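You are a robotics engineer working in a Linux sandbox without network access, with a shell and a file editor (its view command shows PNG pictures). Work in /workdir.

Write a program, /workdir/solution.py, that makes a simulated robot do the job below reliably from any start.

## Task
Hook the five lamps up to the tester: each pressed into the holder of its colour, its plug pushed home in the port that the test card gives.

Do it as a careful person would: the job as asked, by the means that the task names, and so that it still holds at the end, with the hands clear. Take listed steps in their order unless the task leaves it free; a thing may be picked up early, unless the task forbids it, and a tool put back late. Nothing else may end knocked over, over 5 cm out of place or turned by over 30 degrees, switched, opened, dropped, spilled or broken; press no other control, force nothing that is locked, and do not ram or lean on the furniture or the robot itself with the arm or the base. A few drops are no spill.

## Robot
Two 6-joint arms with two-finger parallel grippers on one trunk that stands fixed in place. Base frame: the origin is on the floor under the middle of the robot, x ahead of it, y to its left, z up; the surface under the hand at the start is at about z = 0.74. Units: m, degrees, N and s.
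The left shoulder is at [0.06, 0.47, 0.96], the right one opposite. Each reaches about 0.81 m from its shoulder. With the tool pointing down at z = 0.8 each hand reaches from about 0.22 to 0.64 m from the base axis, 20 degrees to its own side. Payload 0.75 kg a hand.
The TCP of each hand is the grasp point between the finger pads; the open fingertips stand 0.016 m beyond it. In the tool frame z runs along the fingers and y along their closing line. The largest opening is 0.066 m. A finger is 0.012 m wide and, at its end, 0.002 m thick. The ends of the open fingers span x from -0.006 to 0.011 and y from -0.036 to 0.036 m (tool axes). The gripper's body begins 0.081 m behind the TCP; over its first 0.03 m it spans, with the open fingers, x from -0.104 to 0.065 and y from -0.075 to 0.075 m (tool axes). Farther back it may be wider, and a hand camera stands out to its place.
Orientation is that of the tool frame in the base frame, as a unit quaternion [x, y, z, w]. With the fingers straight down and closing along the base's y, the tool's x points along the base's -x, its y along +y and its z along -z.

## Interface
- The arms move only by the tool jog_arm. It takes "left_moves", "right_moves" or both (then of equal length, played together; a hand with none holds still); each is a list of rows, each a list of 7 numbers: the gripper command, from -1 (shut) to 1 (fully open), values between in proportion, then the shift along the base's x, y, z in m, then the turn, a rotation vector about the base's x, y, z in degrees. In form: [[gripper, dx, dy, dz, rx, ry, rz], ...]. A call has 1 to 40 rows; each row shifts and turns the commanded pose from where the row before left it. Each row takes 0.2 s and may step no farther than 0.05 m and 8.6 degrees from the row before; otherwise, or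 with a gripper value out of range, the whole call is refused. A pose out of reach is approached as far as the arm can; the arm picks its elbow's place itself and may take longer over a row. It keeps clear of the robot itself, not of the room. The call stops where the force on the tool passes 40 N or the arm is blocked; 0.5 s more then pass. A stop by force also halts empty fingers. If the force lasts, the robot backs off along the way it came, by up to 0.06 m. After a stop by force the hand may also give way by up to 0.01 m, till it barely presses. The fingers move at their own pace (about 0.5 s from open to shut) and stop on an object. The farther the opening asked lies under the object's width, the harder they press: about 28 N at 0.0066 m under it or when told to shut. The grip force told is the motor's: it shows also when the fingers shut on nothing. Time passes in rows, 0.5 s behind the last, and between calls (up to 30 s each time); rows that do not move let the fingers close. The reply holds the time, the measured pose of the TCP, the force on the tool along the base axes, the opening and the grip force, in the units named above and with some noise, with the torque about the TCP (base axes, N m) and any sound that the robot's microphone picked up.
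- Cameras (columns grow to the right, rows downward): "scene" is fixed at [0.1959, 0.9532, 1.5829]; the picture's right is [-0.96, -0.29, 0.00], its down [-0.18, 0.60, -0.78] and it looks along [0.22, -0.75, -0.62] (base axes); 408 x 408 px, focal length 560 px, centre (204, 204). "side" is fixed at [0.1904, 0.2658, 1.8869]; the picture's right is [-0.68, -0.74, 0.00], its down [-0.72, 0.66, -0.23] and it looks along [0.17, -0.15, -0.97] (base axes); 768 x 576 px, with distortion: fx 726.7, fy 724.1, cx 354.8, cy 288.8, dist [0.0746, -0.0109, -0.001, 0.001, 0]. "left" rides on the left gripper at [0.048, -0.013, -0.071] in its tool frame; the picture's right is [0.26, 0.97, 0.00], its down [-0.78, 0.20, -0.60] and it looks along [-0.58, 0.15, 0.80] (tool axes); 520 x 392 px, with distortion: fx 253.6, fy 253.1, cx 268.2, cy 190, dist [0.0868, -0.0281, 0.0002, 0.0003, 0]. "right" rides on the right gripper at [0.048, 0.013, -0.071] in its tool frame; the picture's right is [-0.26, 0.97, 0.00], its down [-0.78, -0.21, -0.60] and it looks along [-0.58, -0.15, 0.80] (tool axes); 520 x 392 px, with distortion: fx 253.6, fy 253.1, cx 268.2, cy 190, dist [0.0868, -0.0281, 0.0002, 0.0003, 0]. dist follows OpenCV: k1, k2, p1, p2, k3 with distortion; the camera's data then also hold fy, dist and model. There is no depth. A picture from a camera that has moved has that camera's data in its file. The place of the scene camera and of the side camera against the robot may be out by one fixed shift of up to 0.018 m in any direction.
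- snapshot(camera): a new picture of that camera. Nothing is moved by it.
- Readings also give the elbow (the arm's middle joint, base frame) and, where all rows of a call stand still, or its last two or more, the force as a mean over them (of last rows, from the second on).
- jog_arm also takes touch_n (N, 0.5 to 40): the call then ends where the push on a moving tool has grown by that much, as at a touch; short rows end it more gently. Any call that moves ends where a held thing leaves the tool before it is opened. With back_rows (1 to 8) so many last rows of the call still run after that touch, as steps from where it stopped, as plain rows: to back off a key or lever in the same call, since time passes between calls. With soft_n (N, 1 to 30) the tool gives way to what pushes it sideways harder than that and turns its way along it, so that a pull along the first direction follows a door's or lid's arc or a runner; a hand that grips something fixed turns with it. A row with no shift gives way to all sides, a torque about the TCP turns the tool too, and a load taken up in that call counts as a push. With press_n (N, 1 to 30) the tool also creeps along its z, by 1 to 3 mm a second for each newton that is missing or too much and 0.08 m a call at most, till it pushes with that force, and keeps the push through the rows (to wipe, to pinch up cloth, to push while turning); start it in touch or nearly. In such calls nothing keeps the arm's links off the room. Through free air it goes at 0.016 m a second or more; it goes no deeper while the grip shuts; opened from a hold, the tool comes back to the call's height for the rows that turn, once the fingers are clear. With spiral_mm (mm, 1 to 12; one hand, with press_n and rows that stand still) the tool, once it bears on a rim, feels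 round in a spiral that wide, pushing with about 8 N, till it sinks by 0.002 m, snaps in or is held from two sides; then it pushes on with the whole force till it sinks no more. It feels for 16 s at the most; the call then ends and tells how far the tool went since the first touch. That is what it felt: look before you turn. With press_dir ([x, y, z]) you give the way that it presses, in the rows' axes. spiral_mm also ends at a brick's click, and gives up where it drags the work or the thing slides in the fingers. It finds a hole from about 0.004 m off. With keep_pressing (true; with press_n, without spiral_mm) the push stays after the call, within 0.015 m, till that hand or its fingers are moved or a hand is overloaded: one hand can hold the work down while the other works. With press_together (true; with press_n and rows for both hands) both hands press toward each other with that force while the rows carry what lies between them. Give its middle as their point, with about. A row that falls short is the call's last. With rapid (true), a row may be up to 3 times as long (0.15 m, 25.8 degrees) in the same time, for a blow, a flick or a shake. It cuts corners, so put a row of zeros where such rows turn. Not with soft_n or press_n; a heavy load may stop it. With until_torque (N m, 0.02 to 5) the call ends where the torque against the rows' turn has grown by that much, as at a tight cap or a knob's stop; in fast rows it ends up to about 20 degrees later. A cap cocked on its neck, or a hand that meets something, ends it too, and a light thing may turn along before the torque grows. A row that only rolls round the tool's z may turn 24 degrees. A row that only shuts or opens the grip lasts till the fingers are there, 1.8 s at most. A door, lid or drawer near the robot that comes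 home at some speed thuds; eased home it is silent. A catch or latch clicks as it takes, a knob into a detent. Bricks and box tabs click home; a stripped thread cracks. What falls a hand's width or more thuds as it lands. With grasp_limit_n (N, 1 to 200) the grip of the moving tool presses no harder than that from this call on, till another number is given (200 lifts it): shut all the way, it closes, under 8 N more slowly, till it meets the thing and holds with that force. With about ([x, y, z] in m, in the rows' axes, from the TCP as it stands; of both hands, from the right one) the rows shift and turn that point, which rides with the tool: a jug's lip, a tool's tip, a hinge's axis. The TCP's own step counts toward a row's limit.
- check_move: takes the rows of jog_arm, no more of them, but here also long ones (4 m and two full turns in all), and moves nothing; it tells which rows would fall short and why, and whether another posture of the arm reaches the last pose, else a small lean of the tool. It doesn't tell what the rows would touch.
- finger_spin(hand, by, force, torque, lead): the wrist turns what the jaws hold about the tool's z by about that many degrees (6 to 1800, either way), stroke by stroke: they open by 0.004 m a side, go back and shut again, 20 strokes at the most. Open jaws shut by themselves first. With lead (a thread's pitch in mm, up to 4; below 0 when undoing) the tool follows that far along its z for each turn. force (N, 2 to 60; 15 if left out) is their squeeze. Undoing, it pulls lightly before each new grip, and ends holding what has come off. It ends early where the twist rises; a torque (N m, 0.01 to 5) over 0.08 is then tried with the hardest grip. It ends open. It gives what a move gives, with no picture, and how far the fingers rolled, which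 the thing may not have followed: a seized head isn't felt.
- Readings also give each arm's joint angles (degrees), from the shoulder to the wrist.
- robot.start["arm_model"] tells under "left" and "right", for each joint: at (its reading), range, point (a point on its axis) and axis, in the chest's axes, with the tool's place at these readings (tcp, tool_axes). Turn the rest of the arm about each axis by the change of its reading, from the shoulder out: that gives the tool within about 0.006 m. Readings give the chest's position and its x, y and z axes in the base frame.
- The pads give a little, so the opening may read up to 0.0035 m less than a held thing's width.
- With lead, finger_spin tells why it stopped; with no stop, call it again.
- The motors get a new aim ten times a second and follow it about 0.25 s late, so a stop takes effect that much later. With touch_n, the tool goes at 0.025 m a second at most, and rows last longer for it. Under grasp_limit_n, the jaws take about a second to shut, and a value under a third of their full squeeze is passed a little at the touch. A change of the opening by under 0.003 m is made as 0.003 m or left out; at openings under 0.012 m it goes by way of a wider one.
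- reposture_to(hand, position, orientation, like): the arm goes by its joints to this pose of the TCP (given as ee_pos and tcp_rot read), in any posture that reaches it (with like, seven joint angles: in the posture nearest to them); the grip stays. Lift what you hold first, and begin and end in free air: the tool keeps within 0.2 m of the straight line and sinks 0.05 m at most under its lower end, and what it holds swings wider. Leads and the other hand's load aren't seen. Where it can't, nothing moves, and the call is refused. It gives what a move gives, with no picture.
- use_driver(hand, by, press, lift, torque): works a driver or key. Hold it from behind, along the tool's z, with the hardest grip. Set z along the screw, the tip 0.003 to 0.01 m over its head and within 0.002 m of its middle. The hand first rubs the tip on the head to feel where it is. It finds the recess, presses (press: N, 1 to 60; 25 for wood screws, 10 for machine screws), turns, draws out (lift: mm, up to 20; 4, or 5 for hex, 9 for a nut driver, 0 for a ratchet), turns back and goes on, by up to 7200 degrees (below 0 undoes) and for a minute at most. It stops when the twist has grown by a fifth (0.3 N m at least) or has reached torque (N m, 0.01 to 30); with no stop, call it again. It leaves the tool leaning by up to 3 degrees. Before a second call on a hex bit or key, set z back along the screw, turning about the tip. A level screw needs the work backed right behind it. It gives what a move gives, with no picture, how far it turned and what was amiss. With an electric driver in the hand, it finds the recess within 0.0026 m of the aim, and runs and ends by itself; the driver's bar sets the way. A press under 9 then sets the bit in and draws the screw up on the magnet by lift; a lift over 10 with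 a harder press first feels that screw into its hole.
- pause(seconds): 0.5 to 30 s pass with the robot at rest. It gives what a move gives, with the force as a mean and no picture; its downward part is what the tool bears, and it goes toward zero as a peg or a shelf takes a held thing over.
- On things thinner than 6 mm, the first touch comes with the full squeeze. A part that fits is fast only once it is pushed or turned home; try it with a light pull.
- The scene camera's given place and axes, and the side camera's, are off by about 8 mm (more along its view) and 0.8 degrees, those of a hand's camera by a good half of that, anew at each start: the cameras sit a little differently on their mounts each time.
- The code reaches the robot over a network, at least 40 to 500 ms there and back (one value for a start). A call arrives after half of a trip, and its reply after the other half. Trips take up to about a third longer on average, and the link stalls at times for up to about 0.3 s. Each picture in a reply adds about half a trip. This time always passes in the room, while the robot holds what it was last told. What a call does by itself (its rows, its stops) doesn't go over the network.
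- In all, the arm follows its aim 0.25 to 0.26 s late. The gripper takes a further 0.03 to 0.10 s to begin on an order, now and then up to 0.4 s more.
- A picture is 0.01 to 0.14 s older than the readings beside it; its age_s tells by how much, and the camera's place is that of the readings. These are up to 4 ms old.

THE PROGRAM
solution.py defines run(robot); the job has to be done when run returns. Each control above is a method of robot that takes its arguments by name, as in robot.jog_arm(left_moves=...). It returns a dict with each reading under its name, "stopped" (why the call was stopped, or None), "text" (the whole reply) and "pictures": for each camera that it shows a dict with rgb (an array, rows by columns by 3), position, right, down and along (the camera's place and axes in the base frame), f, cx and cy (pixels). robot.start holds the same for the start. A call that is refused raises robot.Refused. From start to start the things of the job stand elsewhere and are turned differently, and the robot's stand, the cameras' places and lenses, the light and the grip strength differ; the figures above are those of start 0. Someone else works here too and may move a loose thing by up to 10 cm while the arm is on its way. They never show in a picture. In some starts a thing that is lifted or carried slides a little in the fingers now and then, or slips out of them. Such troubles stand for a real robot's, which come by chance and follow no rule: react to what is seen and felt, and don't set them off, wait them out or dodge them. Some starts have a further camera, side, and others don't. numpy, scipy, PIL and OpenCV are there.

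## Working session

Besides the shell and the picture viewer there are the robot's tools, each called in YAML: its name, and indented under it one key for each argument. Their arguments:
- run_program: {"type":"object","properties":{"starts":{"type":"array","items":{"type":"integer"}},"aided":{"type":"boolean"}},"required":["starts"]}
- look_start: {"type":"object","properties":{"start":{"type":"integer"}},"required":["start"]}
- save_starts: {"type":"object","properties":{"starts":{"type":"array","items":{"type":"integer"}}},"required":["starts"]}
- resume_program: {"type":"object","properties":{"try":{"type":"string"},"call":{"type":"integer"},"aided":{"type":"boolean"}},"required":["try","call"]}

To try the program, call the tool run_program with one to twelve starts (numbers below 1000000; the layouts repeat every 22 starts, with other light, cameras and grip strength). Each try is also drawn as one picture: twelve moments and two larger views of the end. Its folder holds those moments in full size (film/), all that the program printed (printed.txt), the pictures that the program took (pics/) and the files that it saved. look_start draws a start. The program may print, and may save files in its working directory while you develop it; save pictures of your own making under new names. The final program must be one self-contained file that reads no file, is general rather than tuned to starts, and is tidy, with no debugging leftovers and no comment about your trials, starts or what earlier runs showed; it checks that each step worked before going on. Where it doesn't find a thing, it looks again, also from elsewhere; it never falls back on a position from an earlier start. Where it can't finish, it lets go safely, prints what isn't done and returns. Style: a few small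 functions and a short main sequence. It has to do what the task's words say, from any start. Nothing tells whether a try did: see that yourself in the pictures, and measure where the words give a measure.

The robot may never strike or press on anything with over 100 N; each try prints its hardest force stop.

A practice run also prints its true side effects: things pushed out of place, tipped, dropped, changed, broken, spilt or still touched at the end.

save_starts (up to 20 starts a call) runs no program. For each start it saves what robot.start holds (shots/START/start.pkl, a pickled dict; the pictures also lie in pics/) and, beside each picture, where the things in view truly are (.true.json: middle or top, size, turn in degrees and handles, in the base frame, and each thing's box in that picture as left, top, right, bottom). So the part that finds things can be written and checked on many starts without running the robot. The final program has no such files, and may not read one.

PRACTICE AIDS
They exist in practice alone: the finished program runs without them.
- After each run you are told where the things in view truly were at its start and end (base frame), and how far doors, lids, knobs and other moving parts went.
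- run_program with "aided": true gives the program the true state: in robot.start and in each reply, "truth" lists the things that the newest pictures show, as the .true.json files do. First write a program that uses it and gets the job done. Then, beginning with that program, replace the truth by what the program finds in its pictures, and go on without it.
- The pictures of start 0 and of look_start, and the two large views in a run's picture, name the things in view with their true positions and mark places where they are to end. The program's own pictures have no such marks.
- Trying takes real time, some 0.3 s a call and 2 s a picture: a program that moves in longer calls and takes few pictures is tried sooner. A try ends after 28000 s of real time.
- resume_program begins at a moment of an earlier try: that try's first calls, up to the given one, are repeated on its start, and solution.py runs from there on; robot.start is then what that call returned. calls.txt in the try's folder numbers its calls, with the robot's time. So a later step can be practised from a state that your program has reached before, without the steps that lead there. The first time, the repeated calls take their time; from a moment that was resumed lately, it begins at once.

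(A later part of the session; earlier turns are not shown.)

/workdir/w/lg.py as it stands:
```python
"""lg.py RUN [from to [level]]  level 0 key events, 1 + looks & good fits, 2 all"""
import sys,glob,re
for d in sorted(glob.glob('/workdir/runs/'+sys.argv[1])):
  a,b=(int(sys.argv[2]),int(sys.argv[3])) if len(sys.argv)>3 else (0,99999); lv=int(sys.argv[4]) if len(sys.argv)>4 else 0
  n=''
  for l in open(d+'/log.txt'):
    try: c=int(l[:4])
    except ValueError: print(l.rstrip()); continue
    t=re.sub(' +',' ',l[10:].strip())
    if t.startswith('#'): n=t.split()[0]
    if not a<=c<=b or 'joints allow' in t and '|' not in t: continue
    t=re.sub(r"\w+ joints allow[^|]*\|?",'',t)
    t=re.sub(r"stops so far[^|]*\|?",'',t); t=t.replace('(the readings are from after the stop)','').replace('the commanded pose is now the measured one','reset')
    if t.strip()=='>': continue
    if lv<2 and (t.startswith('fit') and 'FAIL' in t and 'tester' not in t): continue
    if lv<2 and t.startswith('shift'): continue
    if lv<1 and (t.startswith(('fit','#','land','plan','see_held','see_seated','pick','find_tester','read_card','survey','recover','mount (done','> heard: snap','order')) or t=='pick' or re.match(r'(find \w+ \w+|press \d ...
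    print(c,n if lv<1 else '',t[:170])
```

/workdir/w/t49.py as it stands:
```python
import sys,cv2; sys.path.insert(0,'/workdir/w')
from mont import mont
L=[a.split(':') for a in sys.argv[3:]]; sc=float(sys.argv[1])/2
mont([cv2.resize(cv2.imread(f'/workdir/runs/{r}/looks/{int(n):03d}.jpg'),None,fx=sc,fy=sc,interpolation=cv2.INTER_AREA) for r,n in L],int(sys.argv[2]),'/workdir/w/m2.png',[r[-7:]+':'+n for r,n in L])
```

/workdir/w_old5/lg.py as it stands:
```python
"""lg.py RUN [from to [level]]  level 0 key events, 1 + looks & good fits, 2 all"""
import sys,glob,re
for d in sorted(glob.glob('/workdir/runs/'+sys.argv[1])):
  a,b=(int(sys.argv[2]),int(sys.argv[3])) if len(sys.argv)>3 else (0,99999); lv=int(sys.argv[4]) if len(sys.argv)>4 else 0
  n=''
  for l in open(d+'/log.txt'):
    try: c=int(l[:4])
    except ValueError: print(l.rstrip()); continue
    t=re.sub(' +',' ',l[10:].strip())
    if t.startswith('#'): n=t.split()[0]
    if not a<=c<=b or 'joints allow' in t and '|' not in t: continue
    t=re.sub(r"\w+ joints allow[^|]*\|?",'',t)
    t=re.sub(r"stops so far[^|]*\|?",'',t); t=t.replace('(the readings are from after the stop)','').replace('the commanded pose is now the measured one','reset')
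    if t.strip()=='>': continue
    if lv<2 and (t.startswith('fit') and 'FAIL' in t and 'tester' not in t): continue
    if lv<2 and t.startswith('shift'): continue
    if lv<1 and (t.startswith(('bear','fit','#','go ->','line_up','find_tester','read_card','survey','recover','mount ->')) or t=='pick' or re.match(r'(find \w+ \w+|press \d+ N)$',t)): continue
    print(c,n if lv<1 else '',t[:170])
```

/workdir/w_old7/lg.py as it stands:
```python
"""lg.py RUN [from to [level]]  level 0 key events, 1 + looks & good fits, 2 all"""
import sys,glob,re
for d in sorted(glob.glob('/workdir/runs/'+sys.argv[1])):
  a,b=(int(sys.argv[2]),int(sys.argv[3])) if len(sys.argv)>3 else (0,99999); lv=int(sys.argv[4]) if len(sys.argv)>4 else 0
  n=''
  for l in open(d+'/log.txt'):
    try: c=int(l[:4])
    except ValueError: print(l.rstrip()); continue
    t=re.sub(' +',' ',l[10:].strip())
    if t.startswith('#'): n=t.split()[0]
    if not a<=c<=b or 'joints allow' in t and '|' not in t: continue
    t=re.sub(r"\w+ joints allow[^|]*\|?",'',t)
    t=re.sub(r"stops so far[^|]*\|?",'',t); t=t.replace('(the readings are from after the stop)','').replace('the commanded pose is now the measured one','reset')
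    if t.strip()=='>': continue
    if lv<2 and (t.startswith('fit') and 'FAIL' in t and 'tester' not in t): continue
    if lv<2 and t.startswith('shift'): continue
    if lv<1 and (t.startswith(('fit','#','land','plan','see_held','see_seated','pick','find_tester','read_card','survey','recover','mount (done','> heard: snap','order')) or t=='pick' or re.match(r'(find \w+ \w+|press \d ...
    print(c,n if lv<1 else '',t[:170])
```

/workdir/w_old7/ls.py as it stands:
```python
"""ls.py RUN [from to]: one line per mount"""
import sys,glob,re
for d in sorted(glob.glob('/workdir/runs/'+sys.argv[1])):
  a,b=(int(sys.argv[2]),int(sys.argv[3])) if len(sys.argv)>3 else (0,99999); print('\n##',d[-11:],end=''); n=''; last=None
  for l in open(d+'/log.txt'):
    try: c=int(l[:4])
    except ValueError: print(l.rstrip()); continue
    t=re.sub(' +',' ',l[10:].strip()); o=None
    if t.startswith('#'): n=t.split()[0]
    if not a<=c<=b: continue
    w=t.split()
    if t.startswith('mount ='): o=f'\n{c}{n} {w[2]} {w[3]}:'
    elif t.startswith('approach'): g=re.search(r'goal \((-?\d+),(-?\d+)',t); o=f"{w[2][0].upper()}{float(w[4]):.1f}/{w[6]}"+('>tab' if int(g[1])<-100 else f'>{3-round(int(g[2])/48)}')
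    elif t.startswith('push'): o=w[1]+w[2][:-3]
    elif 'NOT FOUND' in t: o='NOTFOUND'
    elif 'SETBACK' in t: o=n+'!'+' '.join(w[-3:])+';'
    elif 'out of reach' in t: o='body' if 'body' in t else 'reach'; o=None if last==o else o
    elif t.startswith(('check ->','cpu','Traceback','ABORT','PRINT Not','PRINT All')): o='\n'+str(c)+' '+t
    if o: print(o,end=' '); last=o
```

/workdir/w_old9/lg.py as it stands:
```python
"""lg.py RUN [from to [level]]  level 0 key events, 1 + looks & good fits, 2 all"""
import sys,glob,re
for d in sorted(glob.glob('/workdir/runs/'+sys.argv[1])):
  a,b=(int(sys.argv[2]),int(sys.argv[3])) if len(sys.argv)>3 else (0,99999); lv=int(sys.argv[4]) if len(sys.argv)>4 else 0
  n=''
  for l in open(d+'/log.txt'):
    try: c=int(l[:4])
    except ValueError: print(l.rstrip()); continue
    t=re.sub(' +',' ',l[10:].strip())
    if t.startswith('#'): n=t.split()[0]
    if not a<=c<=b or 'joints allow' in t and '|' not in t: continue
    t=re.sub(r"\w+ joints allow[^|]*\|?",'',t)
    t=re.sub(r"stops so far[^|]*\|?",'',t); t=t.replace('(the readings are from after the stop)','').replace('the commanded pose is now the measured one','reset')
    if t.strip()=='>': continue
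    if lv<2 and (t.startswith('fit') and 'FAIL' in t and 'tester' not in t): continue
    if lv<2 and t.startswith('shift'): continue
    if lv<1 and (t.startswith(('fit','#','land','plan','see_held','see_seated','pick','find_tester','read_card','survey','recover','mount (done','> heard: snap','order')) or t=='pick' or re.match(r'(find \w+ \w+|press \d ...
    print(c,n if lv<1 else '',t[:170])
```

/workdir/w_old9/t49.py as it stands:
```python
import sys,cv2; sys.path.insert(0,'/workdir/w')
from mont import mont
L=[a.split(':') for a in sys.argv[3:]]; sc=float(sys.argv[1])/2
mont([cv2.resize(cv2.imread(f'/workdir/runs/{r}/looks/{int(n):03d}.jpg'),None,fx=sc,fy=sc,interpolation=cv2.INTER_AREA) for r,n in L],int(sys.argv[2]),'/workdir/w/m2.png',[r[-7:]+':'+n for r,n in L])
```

run_program:
  starts: [110,111,112,113,115,116,118,121,125,126,127,128]
  aided: true

```text
start 110: the program ran to its end; ended at 1184 s after 531 calls; force stops 2, the hardest at 44 N; side effects: none; picture: runs/037_start110/film.png
truly, at the start (base frame, m): orange lamp lead middle [0.454, 0.211, 0.747]; orange plate lamp middle [0.583, 0.267, 0.774], turned -88.0 degrees; orange lamp plug middle [0.42, 0.06, 0.746], turned -89.0 degrees; red lamp lead middle [0.446, -0.164, 0.747]; red plate lamp middle [0.598, -0.192, 0.774], turned -91.0 degrees; red lamp plug middle [0.376, -0.042, 0.746], turned -98.0 degrees; white lamp lead middle [0.413, 0.363, 0.747]; white plate lamp middle [0.578, 0.377, 0.774], turned -88.0 degrees; white lamp plug middle [0.302, 0.276, 0.746], turned 64.0 degrees; blue lamp lead middle [0.431, -0.236, 0.747]; blue plate lamp middle [0.597, -0.247, 0.774], turned -91.0 degrees; blue lamp plug middle [0.319, -0.151, 0.746], turned 122.0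 degrees; green lamp lead middle [0.429, 0.291, 0.747]; green plate lamp middle [0.58, 0.322, 0.774], turned -88.0 degrees; green lamp plug middle [0.361, 0.168, 0.746], turned -80.0 degrees; lamp tester middle [0.533, 0.048, 0.768], turned -90.0 degrees
truly, at the end (base frame, m): orange lamp lead middle [0.423, 0.13, 0.763]; orange plate lamp middle [0.532, 0.144, 0.807], turned -96.0 degrees; orange lamp plug middle [0.464, 0.048, 0.766], turned 90.0 degrees; red lamp lead middle [0.459, 0.113, 0.77]; red plate lamp middle [0.533, 0.096, 0.807], turned -163.0 degrees; red lamp plug middle [0.464, 0.144, 0.766], turned -96.0 degrees; white lamp lead middle [0.44, 0.035, 0.785]; white plate lamp middle [0.533, 0.048, 0.807], turned -117.0 degrees; white lamp plug middle [0.465, -0.048, 0.766], turned -91.0 degrees; blue lamp lead middle [0.439, 0.066, 0.773]; blue plate lamp middle [0.533, 0.0, 0.807], turned -68.0 degrees; blue lamp plug middle [0.463, 0.094, 0.767], turned -86.0 degrees; green lamp lead middle [0.471, 0.012, 0.783]; green plate lamp middle [0.534, -0.048, 0.807], turned -144.0 degrees; green lamp plug middle [0.463, -0.002, 0.766], turned -165.0 degrees; fixings packet middle [0.385, 0.52, 0.75], turned -4.0 degrees

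start 111: the program ran to its end; ended at 1212 s after 492 calls; force stops 0; side effects: none; picture: runs/037_start111/film.png
truly, at the start (base frame, m): orange lamp lead middle [0.413, 0.131, 0.747]; orange plate lamp middle [0.553, 0.13, 0.774], turned -112.0 degrees; orange lamp plug middle [0.321, 0.006, 0.746], turned -113.0 degrees; red lamp lead middle [0.402, -0.268, 0.747]; red plate lamp middle [0.553, -0.299, 0.774], turned -93.0 degrees; red lamp plug middle [0.335, -0.144, 0.746], turned -99.0 degrees; white lamp lead middle [0.437, 0.286, 0.747]; white plate lamp middle [0.594, 0.232, 0.774], turned -112.0 degrees; white lamp plug middle [0.3, 0.252, 0.746], turned 41.0 degrees; blue lamp lead middle [0.385, -0.339, 0.747]; blue plate lamp middle [0.551, -0.354, 0.774], turned -93.0 degrees; blue lamp plug middle [0.275, -0.251, 0.746], turned 120.0 degrees; green lamp lead middle [0.422, 0.215, 0.747]; green plate lamp middle [0.573, 0.181, 0.774], turned -112.0 degrees; green lamp plug middle [0.31, 0.129, 0.746], turned -104.0 degrees; lamp tester middle [0.496, -0.068, 0.768], turned -86.0 degrees
truly, at the end (base frame, m): orange lamp lead middle [0.406, -0.035, 0.768]; orange plate lamp middle [0.49, 0.028, 0.807], turned -108.0 degrees; orange lamp plug middle [0.428, -0.072, 0.766], turned -87.0 degrees; red lamp lead middle [0.38, -0.028, 0.763]; red plate lamp middle [0.493, -0.02, 0.807], turned -72.0 degrees; red lamp plug middle [0.421, 0.023, 0.766], turned -91.0 degrees; white lamp lead middle [0.393, -0.094, 0.765]; white plate lamp middle [0.496, -0.068, 0.807], turned -140.0 degrees; white lamp plug middle [0.434, -0.168, 0.766], turned -82.0 degrees; blue lamp lead middle [0.379, -0.076, 0.766]; blue plate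 lamp middle [0.499, -0.116, 0.807], turned -101.0 degrees; blue lamp plug middle [0.425, -0.025, 0.766], turned 139.0 degrees; green lamp lead middle [0.428, -0.13, 0.766]; green plate lamp middle [0.502, -0.164, 0.807], turned -125.0 degrees; green lamp plug middle [0.43, -0.12, 0.766], turned 122.0 degrees; brown kit mailer right inner wall middle [0.365, 0.508, 0.741], turned to 0.0 degrees (shut 90.0, open 0.0)
truly, parts that move: brown kit mailer right inner wall turns from 90 (shut) to 0 (open) degrees: 0 at the start, 0 to 0 on the way, 0 at the end

start 112: the program ran to its end; ended at 955 s after 431 calls; force stops 0; side effects: none; picture: runs/037_start112/film.png
truly, at the start (base frame, m): orange lamp lead middle [0.433, -0.032, 0.747]; orange plate lamp middle [0.552, 0.043, 0.774], turned -79.0 degrees; orange lamp plug middle [0.423, -0.186, 0.746], turned -81.0 degrees; red lamp lead middle [0.397, -0.316, 0.747]; red plate lamp middle [0.551, -0.329, 0.774], turned -86.0 degrees; red lamp plug middle [0.316, -0.201, 0.746], turned -93.0 degrees; white lamp lead middle [0.369, 0.113, 0.747]; white plate lamp middle [0.531, 0.152, 0.774], turned -79.0 degrees; white lamp plug middle [0.273, 0.01, 0.746], turned 73.0 degrees; blue lamp lead middle [0.389, -0.389, 0.747]; blue plate lamp middle [0.555, -0.384, 0.774], turned -86.0 degrees; blue lamp plug middle [0.269, -0.315, 0.746], turned 127.0 degrees; green lamp lead middle [0.396, 0.044, 0.747]; green plate lamp middle [0.541, 0.098, 0.774], turned -79.0 degrees; green lamp plug middle [0.348, -0.088, 0.746], turned -71.0 degrees; lamp rack middle [0.541, 0.098, 0.751], turned -79.0 degrees
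truly, at the end (base frame, m): orange lamp lead middle [0.442, -0.088, 0.777]; orange plate lamp middle [0.523, -0.053, 0.807], turned -90.0 degrees; orange lamp plug middle [0.473, -0.16, 0.766], turned -82.0 degrees; red lamp lead middle [0.423, -0.091, 0.766]; red plate lamp middle [0.533, -0.1, 0.807], turned -76.0 degrees; red lamp plug middle [0.456, -0.067, 0.766], turned -78.0 degrees; white lamp lead middle [0.451, -0.21, 0.76]; white plate lamp middle [0.542, -0.147, 0.807], turned -81.0 degrees; white lamp plug middle [0.494, -0.255, 0.766], turned 102.0 degrees; blue lamp lead middle [0.429, -0.188, 0.772]; blue plate lamp middle [0.552, -0.194, 0.807], turned -55.0 degrees; blue lamp plug middle [0.465, -0.114, 0.766], turned 102.0 degrees; green lamp lead middle [0.45, -0.266, 0.763]; green plate lamp middle [0.561, -0.241, 0.807], turned -76.0 degrees; green lamp plug middle [0.485, -0.208, 0.766], turned -74.0 degrees; brown kit mailer right front ear middle [0.323, 0.485, 0.741], turned to -0.0 degrees (shut 90.0, open 0.0)
truly, parts that move: brown kit mailer right front ear turns from 90 (shut) to 0 (open) degrees: -0 at the start, -0 to -0 on the way, -0 at the end

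start 113: the program ran to its end; ended at 913 s after 406 calls; force stops 0; side effects: none; picture: runs/037_start113/film.png
truly, at the start (base frame, m): orange lamp lead middle [0.401, 0.196, 0.747]; orange plate lamp middle [0.527, 0.258, 0.774], turned -85.0 degrees; orange lamp plug middle [0.374, 0.044, 0.746], turned -87.0 degrees; red lamp lead middle [0.394, -0.197, 0.747]; red plate lamp middle [0.542, -0.242, 0.774], turned -98.0 degrees; red lamp plug middle [0.339, -0.068, 0.746], turned -105.0 degrees; white lamp lead middle [0.353, 0.346, 0.747]; white plate lamp middle [0.518, 0.367, 0.774], turned -85.0 degrees; white lamp plug middle [0.246, 0.254, 0.746], turned 67.0 degrees; blue lamp lead middle [0.371, -0.267, 0.747]; blue plate lamp middle [0.535, -0.297, 0.774], turned -98.0 degrees; blue lamp plug middle [0.27, -0.169, 0.746], turned 115.0 degrees; green lamp lead middle [0.372, 0.275, 0.747]; green plate lamp middle [0.522, 0.313, 0.774], turned -85.0 degrees; green lamp plug middle [0.31, 0.149, 0.746], turned -78.0 degrees; lamp tester middle [0.521, -0.002, 0.768], turned -107.0 degrees
truly, at the end (base frame, m): orange lamp lead middle [0.437, 0.11, 0.766]; orange plate lamp middle [0.55, 0.089, 0.807], turned -116.0 degrees; orange lamp plug middle [0.455, 0.019, 0.766], turned 72.0 degrees; red lamp lead middle [0.457, 0.062, 0.763]; red plate lamp middle [0.535, 0.044, 0.807], turned -65.0 degrees; red lamp plug middle [0.484, 0.11, 0.766], turned -110.0 degrees; white lamp lead middle [0.427, 0.013, 0.772]; white plate lamp middle [0.521, -0.002, 0.807], turned -126.0 degrees; white lamp plug middle [0.426, -0.073, 0.766], turned -106.0 degrees; blue lamp lead middle [0.429, 0.05, 0.771]; blue plate lamp middle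 [0.506, -0.048, 0.807], turned -96.0 degrees; blue lamp plug middle [0.469, 0.064, 0.766], turned -107.0 degrees; green lamp lead middle [0.41, -0.035, 0.762]; green plate lamp middle [0.492, -0.094, 0.807], turned -146.0 degrees; green lamp plug middle [0.438, -0.027, 0.766], turned -105.0 degrees; fixings packet middle [0.335, 0.47, 0.75], turned -4.0 degrees

start 115: the program ran to its end; ended at 1420 s after 571 calls; force stops 0; side effects: none; picture: runs/037_start115/film.png
truly, at the start (base frame, m): orange lamp lead middle [0.348, 0.126, 0.747]; orange plate lamp middle [0.479, 0.174, 0.774], turned -91.0 degrees; orange lamp plug middle [0.305, -0.023, 0.746], turned -93.0 degrees; red lamp lead middle [0.318, -0.203, 0.747]; red plate lamp middle [0.472, -0.214, 0.774], turned -85.0 degrees; red lamp plug middle [0.235, -0.089, 0.746], turned -92.0 degrees; white lamp lead middle [0.316, 0.28, 0.747]; white plate lamp middle [0.482, 0.284, 0.774], turned -91.0 degrees; white lamp plug middle [0.2, 0.2, 0.746], turned 61.0 degrees; blue lamp lead middle [0.311, -0.276, 0.747]; blue plate lamp middle [0.477, -0.269, 0.774], turned -85.0 degrees; blue lamp plug middle [0.19, -0.203, 0.746], turned 128.0 degrees; green lamp lead middle [0.327, 0.208, 0.747]; green plate lamp middle [0.481, 0.229, 0.774], turned -91.0 degrees; green lamp plug middle [0.252, 0.089, 0.746], turned -84.0 degrees; lamp tester middle [0.427, -0.018, 0.768], turned -96.0 degrees
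truly, at the end (base frame, m): orange lamp lead middle [0.323, 0.06, 0.761]; orange plate lamp middle [0.438, 0.077, 0.807], turned -89.0 degrees; orange lamp plug middle [0.359, -0.01, 0.766], turned 83.0 degrees; red lamp lead middle [0.353, 0.006, 0.793]; red plate lamp middle [0.432, 0.029, 0.807], turned -71.0 degrees; red lamp plug middle [0.37, 0.085, 0.766], turned -97.0 degrees; white lamp lead middle [0.349, 0.039, 0.78]; white plate lamp middle [0.427, -0.018, 0.807], turned -111.0 degrees; white lamp plug middle [0.291, 0.023, 0.748], turned 33.0 degrees; blue lamp lead middle [0.344, 0.01, 0.796]; blue plate lamp middle [0.421, -0.066, 0.807], turned -91.0 degrees; blue lamp plug middle [0.364, 0.038, 0.765], turned -112.0 degrees; green lamp lead middle [0.317, -0.057, 0.799]; green plate lamp middle [0.416, -0.114, 0.807], turned -140.0 degrees; green lamp plug middle [0.353, -0.058, 0.766], turned -97.0 degrees; gold bolt pot middle [0.375, -0.595, 0.769], turned 21.0 degrees

start 116: the program ran to its end; ended at 1130 s after 489 calls; force stops 2, the hardest at 40 N; side effects: none; picture: runs/037_start116/film.png
truly, at the start (base frame, m): orange lamp lead middle [0.386, 0.071, 0.747]; orange plate lamp middle [0.505, 0.146, 0.774], turned -79.0 degrees; orange lamp plug middle [0.375, -0.083, 0.746], turned -81.0 degrees; red lamp lead middle [0.371, -0.196, 0.747]; red plate lamp middle [0.512, -0.259, 0.774], turned -105.0 degrees; red lamp plug middle [0.332, -0.061, 0.746], turned -112.0 degrees; white lamp lead middle [0.323, 0.216, 0.747]; white plate lamp middle [0.484, 0.254, 0.774], turned -79.0 degrees; white lamp plug middle [0.226, 0.113, 0.746], turned 73.0 degrees; blue lamp lead middle [0.34, -0.263,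 0.747]; blue plate lamp middle [0.498, -0.313, 0.774], turned -105.0 degrees; blue lamp plug middle [0.251, -0.153, 0.746], turned 108.0 degrees; green lamp lead middle [0.349, 0.147, 0.747]; green plate lamp middle [0.495, 0.2, 0.774], turned -79.0 degrees; green lamp plug middle [0.301, 0.015, 0.746], turned -72.0 degrees; lamp rack middle [0.495, 0.2, 0.751], turned -79.0 degrees
truly, at the end (base frame, m): orange lamp lead middle [0.411, 0.04, 0.764]; orange plate lamp middle [0.528, 0.036, 0.807], turned -109.0 degrees; orange lamp plug middle [0.44, -0.042, 0.766], turned -97.0 degrees; red lamp lead middle [0.405, 0.013, 0.764]; red plate lamp middle [0.518, -0.011, 0.807], turned -83.0 degrees; red lamp plug middle [0.461, 0.051, 0.766], turned -113.0 degrees; white lamp lead middle [0.413, -0.041, 0.767]; white plate lamp middle [0.507, -0.057, 0.807], turned -118.0 degrees; white lamp plug middle [0.42, -0.137, 0.766], turned -96.0 degrees; blue lamp lead middle [0.394, -0.064, 0.773]; blue plate lamp middle [0.497, -0.104, 0.807], turned -94.0 degrees; blue lamp plug middle [0.451, 0.004, 0.766], turned -98.0 degrees; green lamp lead middle [0.437, -0.13, 0.79]; green plate lamp middle [0.487, -0.151, 0.807], turned -120.0 degrees; green lamp plug middle [0.43, -0.089, 0.766], turned -52.0 degrees; brown kit mailer right inner wall middle [0.365, 0.508, 0.741], turned to 0.0 degrees (shut 90.0, open 0.0)
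truly, parts that move: brown kit mailer right inner wall turns from 90 (shut) to 0 (open) degrees: 0 at the start, 0 to 0 on the way, 0 at the end

start 118: the program ran to its end; ended at 1381 s after 549 calls; force stops 0; side effects: none; picture: runs/037_start118/film.png
truly, at the start (base frame, m): orange lamp lead middle [0.379, 0.06, 0.747]; orange plate lamp middle [0.515, 0.093, 0.774], turned -98.0 degrees; orange lamp plug middle [0.32, -0.083, 0.746], turned -99.0 degrees; red lamp lead middle [0.353, -0.274, 0.747]; red plate lamp middle [0.505, -0.306, 0.774], turned -92.0 degrees; red lamp plug middle [0.286, -0.151, 0.746], turned -99.0 degrees; white lamp lead middle [0.364, 0.217, 0.747]; white plate lamp middle [0.53, 0.202, 0.774], turned -98.0 degrees; white lamp plug middle [0.24, 0.15, 0.746], turned 55.0 degrees; blue lamp lead middle [0.337, -0.346, 0.747]; blue plate lamp middle [0.503, -0.36, 0.774], turned -92.0 degrees; blue lamp plug middle [0.227, -0.258, 0.746], turned 121.0 degrees; green lamp lead middle [0.368, 0.143, 0.747]; green plate lamp middle [0.522, 0.147, 0.774], turned -98.0 degrees; green lamp plug middle [0.28, 0.033, 0.746], turned -90.0 degrees; lamp rack middle [0.522, 0.147, 0.751], turned -98.0 degrees
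truly, at the end (base frame, m): orange lamp lead middle [0.391, -0.027, 0.788]; orange plate lamp middle [0.476, -0.013, 0.807], turned -103.0 degrees; orange lamp plug middle [0.4, -0.104, 0.766], turned -79.0 degrees; red lamp lead middle [0.355, -0.046, 0.764]; red plate lamp middle [0.473, -0.061, 0.807], turned -73.0 degrees; red lamp plug middle [0.408, -0.008, 0.766], turned -99.0 degrees; white lamp lead middle [0.378, -0.111, 0.774]; white plate lamp middle [0.469, -0.109, 0.807], turned -154.0 degrees; white lamp plug middle [0.394, -0.2, 0.766], turned -93.0 degrees; blue lamp lead middle [0.386, -0.12, 0.787]; blue plate lamp middle [0.466, -0.157, 0.807], turned -82.0 degrees; blue lamp plug middle [0.404, -0.056, 0.766], turned 115.0 degrees; green lamp lead middle [0.384, -0.122, 0.765]; green plate lamp middle [0.463, -0.205, 0.807], turned -131.0 degrees; green lamp plug middle [0.398, -0.152, 0.766], turned 86.0 degrees; brown kit mailer right front ear middle [0.273, 0.535, 0.741], turned to -0.0 degrees (shut 90.0, open 0.0)
truly, parts that move: brown kit mailer right front ear turns from 90 (shut) to 0 (open) degrees: -0 at the start, -0 to -0 on the way, -0 at the end

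start 121: the program ran to its end; ended at 1296 s after 492 calls; force stops 1, the hardest at 40 N; side effects: none; picture: runs/037_start121/film.png
truly, at the start (base frame, m): orange lamp lead middle [0.372, 0.08, 0.747]; orange plate lamp middle [0.506, 0.122, 0.774], turned -94.0 degrees; orange lamp plug middle [0.322, -0.066, 0.746], turned -96.0 degrees; red lamp lead middle [0.325, -0.298, 0.747]; red plate lamp middle [0.479, -0.28, 0.774], turned -74.0 degrees; red lamp plug middle [0.222, -0.202, 0.746], turned -81.0 degrees; white lamp lead middle [0.348, 0.236, 0.747]; white plate lamp middle [0.514, 0.232, 0.774], turned -94.0 degrees; white lamp plug middle [0.228, 0.162, 0.746], turned 58.0 degrees; blue lamp lead middle [0.332, -0.371, 0.747]; blue plate lamp middle [0.494, -0.332, 0.774], turned -74.0 degrees; blue lamp plug middle [0.2, -0.323, 0.746], turned 139.0 degrees; green lamp lead middle [0.356, 0.163, 0.747]; green plate lamp middle [0.51, 0.177, 0.774], turned -94.0 degrees; green lamp plug middle [0.275, 0.048, 0.746], turned -87.0 degrees; lamp tester middle [0.471, -0.095, 0.768], turned -82.0 degrees
truly, at the end (base frame, m): orange lamp lead middle [0.351, -0.023, 0.766]; orange plate lamp middle [0.458, 0.0, 0.807], turned -95.0 degrees; orange lamp plug middle [0.404, -0.104, 0.766], turned 98.0 degrees; red lamp lead middle [0.391, -0.068, 0.77]; red plate lamp middle [0.465, -0.047, 0.807], turned -47.0 degrees; red lamp plug middle [0.391, -0.009, 0.766], turned 108.0 degrees; white lamp lead middle [0.379, -0.103, 0.772]; white plate lamp middle [0.472, -0.095, 0.807], turned -141.0 degrees; white lamp plug middle [0.417, -0.2, 0.766], turned -80.0 degrees; blue lamp lead middle [0.439, -0.145, 0.793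]; blue plate lamp middle [0.478, -0.143, 0.807], turned -35.0 degrees; blue lamp plug middle [0.397, -0.057, 0.766], turned -82.0 degrees; green lamp lead middle [0.398, -0.134, 0.766]; green plate lamp middle [0.485, -0.19, 0.807], turned -116.0 degrees; green lamp plug middle [0.41, -0.152, 0.766], turned -79.0 degrees; brown kit mailer right outer wall middle [0.315, 0.527, 0.741], turned to 0.0 degrees (shut 90.0, open 0.0)
truly, parts that move: brown kit mailer right outer wall turns from 90 (shut) to 0 (open) degrees: 0 at the start, 0 to 0 on the way, 0 at the end; brown kit mailer right wall top turns from 90 (shut) to 0 (open) degrees: 0 at the start, 0 to 0 on the way, 0 at the end

start 125: the program ran to its end; ended at 1039 s after 447 calls; force stops 0; side effects: none; picture: runs/037_start125/film.png
truly, at the start (base frame, m): orange lamp lead middle [0.42, 0.223, 0.747]; orange plate lamp middle [0.54, 0.295, 0.774], turned -81.0 degrees; orange lamp plug middle [0.405, 0.07, 0.746], turned -82.0 degrees; red lamp lead middle [0.41, -0.21, 0.747]; red plate lamp middle [0.558, -0.252, 0.774], turned -97.0 degrees; red lamp plug middle [0.352, -0.081, 0.746], turned -104.0 degrees; white lamp lead middle [0.36, 0.369, 0.747]; white plate lamp middle [0.523, 0.404, 0.774], turned -81.0 degrees; white lamp plug middle [0.261, 0.269, 0.746], turned 72.0 degrees; blue lamp lead middle [0.388, -0.279, 0.747]; blue plate lamp middle [0.552, -0.307, 0.774], turned -97.0 degrees; blue lamp plug middle [0.285, -0.184, 0.746], turned 116.0 degrees; green lamp lead middle [0.385, 0.3, 0.747]; green plate lamp middle [0.532, 0.349, 0.774], turned -81.0 degrees; green lamp plug middle [0.333, 0.169, 0.746], turned -73.0 degrees; lamp tester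 middle [0.501, 0.01, 0.768], turned -95.0 degrees
truly, at the end (base frame, m): orange lamp lead middle [0.409, 0.053, 0.768]; orange plate lamp middle [0.509, 0.106, 0.807], turned -96.0 degrees; orange lamp plug middle [0.433, 0.016, 0.766], turned -95.0 degrees; red lamp lead middle [0.419, 0.06, 0.783]; red plate lamp middle [0.505, 0.058, 0.807], turned -45.0 degrees; red lamp plug middle [0.441, 0.112, 0.766], turned -96.0 degrees; white lamp lead middle [0.399, 0.007, 0.786]; white plate lamp middle [0.501, 0.01, 0.807], turned -121.0 degrees; white lamp plug middle [0.425, -0.08, 0.766], turned -96.0 degrees; blue lamp lead middle [0.383, 0.004, 0.765]; blue plate lamp middle [0.497, -0.038, 0.807], turned -88.0 degrees; blue lamp plug middle [0.436, 0.064, 0.766], turned -94.0 degrees; green lamp lead middle [0.382, -0.052, 0.765]; green plate lamp middle [0.493, -0.085, 0.807], turned -127.0 degrees; green lamp plug middle [0.429, -0.032, 0.766], turned -95.0 degrees; gold bolt pot middle [0.375, -0.595, 0.769], turned 21.0 degrees

start 126: the program ran to its end; ended at 1314 s after 587 calls; force stops 1, the hardest at 40 N; side effects: none; picture: runs/037_start126/film.png
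truly, at the start (base frame, m): orange lamp lead middle [0.375, 0.17, 0.747]; orange plate lamp middle [0.508, 0.217, 0.774], turned -92.0 degrees; orange lamp plug middle [0.331, 0.022, 0.746], turned -93.0 degrees; red lamp lead middle [0.323, -0.151, 0.747]; red plate lamp middle [0.477, -0.166, 0.774], turned -86.0 degrees; red lamp plug middle [0.243, -0.035, 0.746], turned -93.0 degrees; white lamp lead middle [0.345, 0.324, 0.747]; white plate lamp middle [0.511, 0.327, 0.774], turned -92.0 degrees; white lamp plug middle [0.228, 0.245, 0.746], turned 61.0 degrees; blue lamp lead middle [0.314, -0.224, 0.747]; blue plate lamp middle [0.481, -0.221, 0.774], turned -86.0 degrees; green lamp lead middle [0.356, 0.252, 0.747]; green plate lamp middle [0.509, 0.272, 0.774], turned -92.0 degrees; green lamp plug middle [0.28, 0.133, 0.746], turned -84.0 degrees; lamp tester middle [0.418, 0.016, 0.768], turned -88.0 degrees; lamp rack middle [0.479, -0.193, 0.751], turned -86.0 degrees
truly, at the end (base frame, m): orange lamp lead middle [0.318, 0.091, 0.775]; orange plate lamp middle [0.414, 0.112, 0.807], turned -102.0 degrees; orange lamp plug middle [0.348, 0.014, 0.766], turned 82.0 degrees; red lamp lead middle [0.348, 0.083, 0.774]; red plate lamp middle [0.416, 0.064, 0.807], turned -63.0 degrees; red lamp plug middle [0.346, 0.11, 0.766], turned -107.0 degrees; white lamp lead middle [0.331, -0.003, 0.789]; white plate lamp middle [0.418, 0.016, 0.807], turned -114.0 degrees; white lamp plug middle [0.351, -0.083, 0.767], turned -140.0 degrees; blue lamp lead middle [0.307, -0.013, 0.765]; blue plate lamp middle [0.42, -0.032, 0.807], turned -83.0 degrees; blue lamp plug middle [0.346, 0.061, 0.767], turned -63.0 degrees; green lamp lead middle [0.345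, -0.073, 0.768]; green plate lamp middle [0.421, -0.08, 0.807], turned -114.0 degrees; green lamp plug middle [0.35, -0.034, 0.766], turned -82.0 degrees; fixings packet middle [0.285, 0.47, 0.75], turned -4.0 degrees
truly, parts that move: brown kit mailer right inner wall turns from 90 (shut) to 0 (open) degrees: 0 at the start, 0 to 0 on the way, 0 at the end

start 127: the program ran to its end; ended at 1019 s after 431 calls; force stops 0; side effects: none; picture: runs/037_start127/film.png
truly, at the start (base frame, m): orange lamp lead middle [0.353, 0.231, 0.747]; orange plate lamp middle [0.476, 0.3, 0.774], turned -82.0 degrees; orange lamp plug middle [0.334, 0.078, 0.746], turned -84.0 degrees; red lamp lead middle [0.327, -0.127, 0.747]; red plate lamp middle [0.476, -0.169, 0.774], turned -96.0 degrees; red lamp plug middle [0.269, 0.001, 0.746], turned -103.0 degrees; white lamp lead middle [0.298, 0.379, 0.747]; white plate lamp middle [0.462, 0.409, 0.774], turned -82.0 degrees; white lamp plug middle [0.196, 0.282, 0.746], turned 70.0 degrees; blue lamp lead middle [0.306, -0.197, 0.747]; blue plate lamp middle [0.47, -0.224, 0.774], turned -96.0 degrees; blue lamp plug middle [0.202, -0.102, 0.746], turned 117.0 degrees; green lamp lead middle [0.321, 0.309, 0.747]; green plate lamp middle [0.469, 0.354, 0.774], turned -82.0 degrees; green lamp plug middle [0.265, 0.18, 0.746], turned -75.0 degrees; lamp rack middle [0.469, 0.354, 0.751], turned -82.0 degrees
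truly, at the end (base frame, m): orange lamp lead middle [0.364, 0.124, 0.765]; orange plate lamp middle [0.471, 0.147, 0.807], turned -84.0 degrees; orange lamp plug middle [0.415, 0.044, 0.766], turned 96.0 degrees; red lamp lead middle [0.38, 0.087, 0.769]; red plate lamp middle [0.477, 0.1, 0.807], turned -53.0 degrees; red lamp plug middle [0.403, 0.139, 0.766], turned -83.0 degrees; white lamp lead middle [0.401, -0.027, 0.771]; white plate lamp middle [0.483, 0.052, 0.807], turned -87.0 degrees; white lamp plug middle [0.427, -0.052, 0.766], turned 102.0 degrees; blue lamp lead middle [0.394, 0.044, 0.772]; blue plate lamp middle [0.489, 0.004, 0.807], turned -60.0 degrees; blue lamp plug middle [0.409, 0.091, 0.766], turned -83.0 degrees; green lamp lead middle [0.403, -0.044, 0.788]; green plate lamp middle [0.495, -0.043, 0.807], turned -123.0 degrees; green lamp plug middle [0.421, -0.004, 0.766], turned -84.0 degrees; gold bolt pot middle [0.375, -0.545, 0.769], turned 21.0 degrees

start 128: the program ran to its end; ended at 1186 s after 494 calls; force stops 3, the hardest at 48 N; side effects: none; picture: runs/037_start128/film.png
truly, at the start (base frame, m): orange lamp lead middle [0.421, 0.161, 0.747]; orange plate lamp middle [0.534, 0.245, 0.774], turned -75.0 degrees; orange lamp plug middle [0.422, 0.006, 0.746], turned -76.0 degrees; red lamp lead middle [0.444, -0.241, 0.747]; red plate lamp middle [0.585, -0.306, 0.774], turned -105.0 degrees; red lamp plug middle [0.406, -0.106, 0.746], turned -112.0 degrees; white lamp lead middle [0.347, 0.3, 0.747]; white plate lamp middle [0.505, 0.351, 0.774], turned -75.0 degrees; white lamp plug middle [0.259, 0.19, 0.746], turned 77.0 degrees; blue lamp lead middle [0.412, -0.307, 0.747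]; blue plate lamp middle [0.57, -0.359, 0.774], turned -105.0 degrees; blue lamp plug middle [0.324, -0.197, 0.746], turned 108.0 degrees; green lamp lead middle [0.378, 0.234, 0.747]; green plate lamp middle [0.519, 0.298, 0.774], turned -75.0 degrees; green lamp plug middle [0.34, 0.098, 0.746], turned -67.0 degrees; lamp tester middle [0.517, -0.038, 0.768], turned -94.0 degrees
truly, at the end (base frame, m): orange lamp lead middle [0.422, 0.061, 0.766]; orange plate lamp middle [0.523, 0.058, 0.807], turned -96.0 degrees; orange lamp plug middle [0.448, -0.033, 0.766], turned -89.0 degrees; red lamp lead middle [0.422, 0.015, 0.767]; red plate lamp middle [0.52, 0.01, 0.807], turned -68.0 degrees; red lamp plug middle [0.454, 0.062, 0.766], turned -96.0 degrees; white lamp lead middle [0.433, -0.043, 0.784]; white plate lamp middle [0.517, -0.038, 0.807], turned -114.0 degrees; white lamp plug middle [0.442, -0.129, 0.766], turned -114.0 degrees; blue lamp lead middle [0.408, -0.061, 0.768]; blue plate lamp middle [0.514, -0.086, 0.807], turned -87.0 degrees; blue lamp plug middle [0.451, 0.014, 0.766], turned -97.0 degrees; green lamp lead middle [0.414, -0.07, 0.762]; green plate lamp middle [0.511, -0.134, 0.807], turned -110.0 degrees; green lamp plug middle [0.445, -0.082, 0.766], turned -93.0 degrees; brown kit mailer right inner wall middle [0.365, 0.508, 0.741], turned to 0.0 degrees (shut 90.0, open 0.0)
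truly, parts that move: brown kit mailer right inner wall turns from 90 (shut) to 0 (open) degrees: 0 at the start, 0 to 0 on the way, 0 at the end
```

```bash
cd /workdir/w; python3 ls.py '037*' | grep -E "##|!|FAIL|miss|STOP|NOTF|check|PRINT|POP|THUD|tab.*tab" | cut -c1-330
```

```text
## 37_start110
98#24 red lamp: R3.3/150>2 reach LAID #29miss #31!from near by; #34miss #36!from near by; #38!from near by; #38!into its socket; L3.0/140>2 LAID SNAP11 
269#57 green plug: L1.2/25>4 #64STOP FAIL25 R1.5/30>4 FAIL0 L1.9/35>4 SNAP16 
364#71 blue lamp: R1.4/130>4 LAID #76STOP SNAP22 
530 check -> [] 
531 PRINT All five lamps are hooked up. 
## 37_start111
93#23 white lamp: L4.0/145>3 LAID #33miss #36miss #39miss SNAP13 
491 check -> [] 
492 PRINT All five lamps are hooked up. 
## 37_start112
430 check -> [] 
431 PRINT All five lamps are hooked up. 
## 37_start113
305#59 blue lamp: R1.5/110>4 #64miss SNAP13 
405 check -> [] 
406 PRINT All five lamps are hooked up. 
## 37_start115
130#29 red plug: R1.5/180>tab L3.9/30>1 #37!was not gripped; NOTFOUND 
291#78 white plug: R1.8/20>5 #84miss SNAP15 
501 check -> ['red plug'] 
501#114 red plug: L3.5/30>1 #117!the red plug; L4.7/20>1 #120POP SNAP15 
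570 check -> ['white plug'] 
571 PRINT Not done: white plug 
## 37_start116
45#13 red plug: R1.9/30>1 #19miss #23STOP FAIL22 L1.1/30>1 #27STOP FAIL16 L1.8/20>1 #30STOP SNAP17 
451#79 blue plug: R1.6/25>2 #86!see the tester; SNAP11 
488 check -> [] 
489 PRINT All five lamps are hooked up. 
## 37_start118
224#49 orange plug: L0.7/180>tab R0.6/30>3 #56!was not gripped; R1.3/20>3 #59!was not gripped; R2.1/30>3 #62!was not gripped; R2.8/20>3 #65!was not gripped; R3.3/40>3 #68!was not gripped; R3.1/30>3 #71!was not gripped; R3.3/20>3 #74!was not gripped; 
500 check -> ['orange plug'] 
548 check -> [] 
549 PRINT All five lamps are hooked up. 
## 37_start121
140#31 orange plug: L2.6/25>tab R0.5/25>3 #37!was not gripped; R1.5/25>3 SNAP13 
271#56 white lamp: L2.6/130>3 LAID #61STOP FAIL22 R0.9/110>3 SNAP9 #64POP 
322#64 white plug: L0.7/20>tab R1.1/20>5 #70!was not gripped; R2.2/20>5 #73!was not gripped; R3.3/20>5 SNAP13 
491 check -> [] 
492 PRINT All five lamps are hooked up. 
## 37_start125
20#8 green lamp: L1.9/135>5 #14!from near by; SNAP18 
184#39 red lamp: R1.6/135>2 LAID #46miss SNAP11 
321#65 blue plug: R1.6/30>2 #71miss SNAP19 
446 check -> [] 
447 PRINT All five lamps are hooked up. 
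## 37_start126
209#45 orange plug: #47!where it was; #49!where it was; L2.2/25>3 #56STOP FAIL20 SNAP11 
388#79 white plug: L3.0/25>5 #85miss #89STOP FAIL25 #94STOP FAIL25 #99STOP FAIL25 #103miss #103!into its socket; R0.6/25>5 #110miss SNAP20 
586 check -> [] 
587 PRINT All five lamps are hooked up. 
## 37_start127
114#25 red plug: #31!be made out; R1.3/180>tab L0.7/25>1 SNAP15 
278#58 blue plug: R0.7/195>tab reach #61!the blue plug; R1.1/180>tab L0.9/25>2 SNAP13 
430 check -> [] 
431 PRINT All five lamps are hooked up. 
## 37_start128
78#18 green plug: R0.7/195>tab #21STOP #21!arm was stopped; body L2.2/25>4 SNAP11 
200#41 red lamp: R1.4/130>2 LAID #46STOP FAIL22 L1.7/130>2 SNAP13 
419#76 white plug: R0.7/180>tab #79STOP #79!arm was stopped; R1.2/170>tab R1.4/25>5 SNAP11 
493 check -> [] 
494 PRINT All five lamps are hooked up. 
```

```bash
cd /workdir/w; head -c 700 ../runs/037_start118/calls.txt; echo; ls ../runs/037_start118 ../runs/037_start118/pics | head -30 | tr '\n' ' '; python3 lg.py 037_start118 245 275 1 | grep -v "fit tester" | cut -c1-130; python3 t49.py 0.5 3 037_start118:55 037_start118:56 037_start118:62 037_start121:37 037_start121:70 037_start115:37
```

```text
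1 4.7 s jog_arm
2 6.7 s jog_arm
3 6.9 s snapshot
4 12.7 s jog_arm
5 12.8 s snapshot
6 18.5 s jog_arm
7 18.6 s snapshot
8 23.3 s jog_arm
9 27.8 s jog_arm
10 27.9 s snapshot
11 32.9 s jog_arm
12 36.0 s jog_arm
13 36.1 s snapshot
14 38.5 s jog_arm
15 38.6 s snapshot
16 47.0 s jog_arm
17 47.1 s snapshot
18 55.5 s jog_arm
19 55.6 s snapshot
20 66.6 s jog_arm
21 70.9 s jog_arm
22 71.0 s snapshot
23 80.1 s jog_arm
24 80.3 s snapshot
25 95.2 s jog_arm
26 99.7 s jog_arm
27 99.8 s snapshot
28 105.7 s jog_arm
29 107.9 s jog_arm
30 108.1 s snapshot
31 110.6 s jog_arm
32 111.7 s jog_arm
33 113.5 s jog_arm
34 121.3 s jog_arm
35 121.4 s snapshot
36 123.5 s jog_arm
37 123.7 s snapshot
38 126.5 s jog_arm
39 
../runs/037_start118: calls.txt film film.png fits.pkl log.txt looks pics pokes.pkl printed.txt solution.py state_139.pkl state_194.pkl state_224.pkl state_24.pkl state_331.pkl state_367.pkl state_405.pkl state_433.pkl state_50.pkl state_500.pkl state_86.pkl  ../runs/037_start118/pics: 000_left.json 000_left.png 000_right.json 000_right.png 000_scene.json 000_scene.png 246  #55 look right [311. -2. 846.] [ 55. 32. 90. 29. 43. -65.]
246  fit orange plug 0.75 (305,45,749 h102 e-4) d[-0.5 -2.8 3.2 9.6 3.4 -6.4]
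246  fit orange plug 0.77 (305,47,746 h102 e-3) d[2.0 -3.6 0.4 15.6 1.9 -6.4]
246  fit orange plug 0.81 (305,50,743 h102 e-2) d[4.7 -5.1 1.3 3.5 -3.4 -5.3]
246  fit orange plug 0.69 (305,42,749 h101 e-14) d[-6.2 -2.3 7.7 10.4 -16.1 -5.6]
246  fit orange plug 0.82 (305,50,743 h102 e-2) d[4.0 1.3 7.7 5.2 -23.6 16.4]
246  fit orange plug 0.75 (305,45,749 h102 e-4) d[-0.3 -1.2 3.8 9.4 0.9 1.0]
246  fit orange plug 0.78 (305,47,747 h102 e-3) d[2.0 -1.6 1.6 14.1 -0.3 1.2]
246  fit orange plug 0.81 (305,51,743 h102 e-1) d[5.7 -3.1 0.2 2.7 -0.6 2.2]
246  fit orange plug 0.70 (305,42,750 h101 e-15) d[-6.4 -1.0 7.9 7.3 -15.3 0.9]
246  fit orange plug 0.80 (305,50,744 h102 e-2) d[3.6 3.2 6.4 4.3 -18.3 21.3]
246  approach -> right cost 0.62 angle 30 rolls 0,0 goal (-56,0,-29 h0 e0)
248  land -> off [0.7 -0.7 0.4 0.8 -0.3 -0.0]
249  #56 look right [311. 16. 789.] [ 56. 41. 86. 34. 38. -71.]
249  fit orange plug 0.67 (302,46,748 h103 e-2) d[-4.5 4.0 5.1 4.9 0.3 1.4]
249  fit orange plug 0.82 (302,52,743 h102 e-1) d[1.5 2.6 -0.0 34.2 0.0 0.2]
250  land -> off [-0.3 0.3 -0.3 0.9 -0.3 0.1]
251  !! SETBACK the orange plug was not gripped
251  PRINT the orange plug was not gripped; trying again
251  recover
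253  find orange plug
256  #57 look left [236. 59. 928.] [ 72. 19. 90. -11. 69. 76.]
256  fit orange plug 0.91 (307,39,744 h99 e-2) d[-2.2 0.1 -2.1 -8.2 2.1 3.3]
256  fit orange plug 0.52 (450,-11,802 h161 e-2) d[1.7 0.6 0.7 3.8 2.6 5.3]
256  find -> (307,39,744 h99 e-2) true [0.308, 0.038, 0.748] tilt 90
256  plan -> right cost 1.22 angle 20 rolls 0,0 goal (-56,0,-29 h0 e0)
259  #58 look right [318. -9. 848.] [ 56. 34. 84. 16. 50. -51.]
259  fit orange plug 0.76 (306,45,751 h103 e-5) d[0.2 -2.1 4.8 8.7 4.8 -5.7]
259  fit orange plug 0.78 (306,47,749 h103 e-4) d[1.9 -2.6 2.7 12.4 3.8 -5.7]
259  fit orange plug 0.82 (306,51,744 h103 e-2) d[6.1 -4.5 1.1 2.9 -2.3 -5.1]
259  fit orange plug 0.73 (306,43,750 h102 e-14) d[-6.1 -1.7 9.1 10.0 -16.0 -4.6]
259  fit orange plug 0.82 (306,52,743 h103 e-3) d[5.3 2.1 7.9 2.3 -22.5 15.2]
259  fit orange plug 0.77 (306,45,751 h103 e-5) d[0.0 -0.1 5.4 8.3 3.2 3.4]
259  fit orange plug 0.78 (306,47,749 h103 e-4) d[2.2 -0.3 3.1 12.4 2.5 3.3]
259  fit orange plug 0.83 (306,52,743 h103 e-2) d[7.1 -2.3 -0.9 1.7 2.3 2.7]
259  approach -> right cost 1.29 angle 20 rolls 0,0 goal (-56,0,-29 h0 e0)
261  land -> off [-0.2 -0.8 -0.7 0.7 -0.5 -0.2]
262  #59 look right [312. 26. 792.] [ 59. 44. 75. 17. 49. -54.]
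262  fit orange plug 0.65 (305,48,749 h103 e-3) d[-3.7 1.8 5.8 5.8 1.0 -0.1]
262  fit orange plug 0.83 (304,52,745 h103 e-1) d[0.7 1.2 1.6 26.3 -1.3 0.7]
263  land -> off [-0.7 0.3 -0.8 0.1 0.3 -0.1]
264  !! SETBACK the orange plug was not gripped
264  PRINT the orange plug was not gripped; trying again
264  recover
266  find orange plug
269  #60 look left [236. 61. 930.] [ 71. 19. 90. -11. 69. 75.]
269  fit orange plug 0.92 (308,40,742 h100 e-2) d[-1.3 0.5 -3.9 -8.3 2.0 4.2]
269  find -> (308,40,742 h100 e-2) true [0.309, 0.039, 0.748] tilt 90
269  plan -> right cost 2.09 angle 30 rolls 0,0 goal (-56,0,-29 h0 e0)
272  #61 look right [322. -25. 841.] [ 52. 30. 94. 33. 41. -70.]
272  fit orange plug 0.76 (305,43,748 h104 e-7) d[-1.9 -2.4 2.0 7.4 6.9 -4.6]
272  fit orange plug 0.75 (305,45,747 h104 e-6) d[-0.3 -2.8 0.9 11.0 5.6 -4.6]
272  fit orange plug 0.82 (304,50,744 h104 e-2) d[4.4 -4.5 1.2 5.0 -1.4 -4.6]
272  fit orange plug 0.76 (305,43,748 h104 e-8) d[-2.2 -0.8 2.6 6.8 5.6 3.4]
272  fit orange plug 0.74 (305,45,747 h104 e-7) d[-0.5 -1.0 1.4 10.4 5.1 3.2]
272  fit orange plug 0.82 (304,50,743 h104 e-2) d[5.5 -2.6 -0.3 4.2 2.9 2.4]
272  plan -> right cost 2.10 angle 30 rolls 0,0 goal (-56,0,-29 h0 e0)
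272  approach -> right cost 2.10 angle 30 rolls 0,0 goal (-56,0,-29 h0 e0)
274  land -> off [1.2 1.4 0.4 0.5 -0.5 -0.1]
275  #62 look right [311. 15. 790.] [ 55. 41. 85. 33. 40. -72.]
275  fit orange plug 0.68 (303,47,748 h105 e-3) d[-2.7 2.0 4.3 4.2 0.7 1.0]
275  fit orange plug 0.71 (303,52,744 h104 e-2) d[1.8 1.0 1.0 17.5 -0.3 0.6]
275  fit orange plug 0.79 (303,53,743 h104 e-2) d[3.0 0.5 -0.1 -0.4 -0.6 0.5]
275  fit orange plug 0.66 (303,47,747 h103 e-9) d[-6.0 1.8 7.7 6.3 -20.7 0.9]
275  fit orange plug 0.82 (303,52,744 h103 e-2) d[0.1 5.7 5.0 1.5 -19.5 19.6]
```

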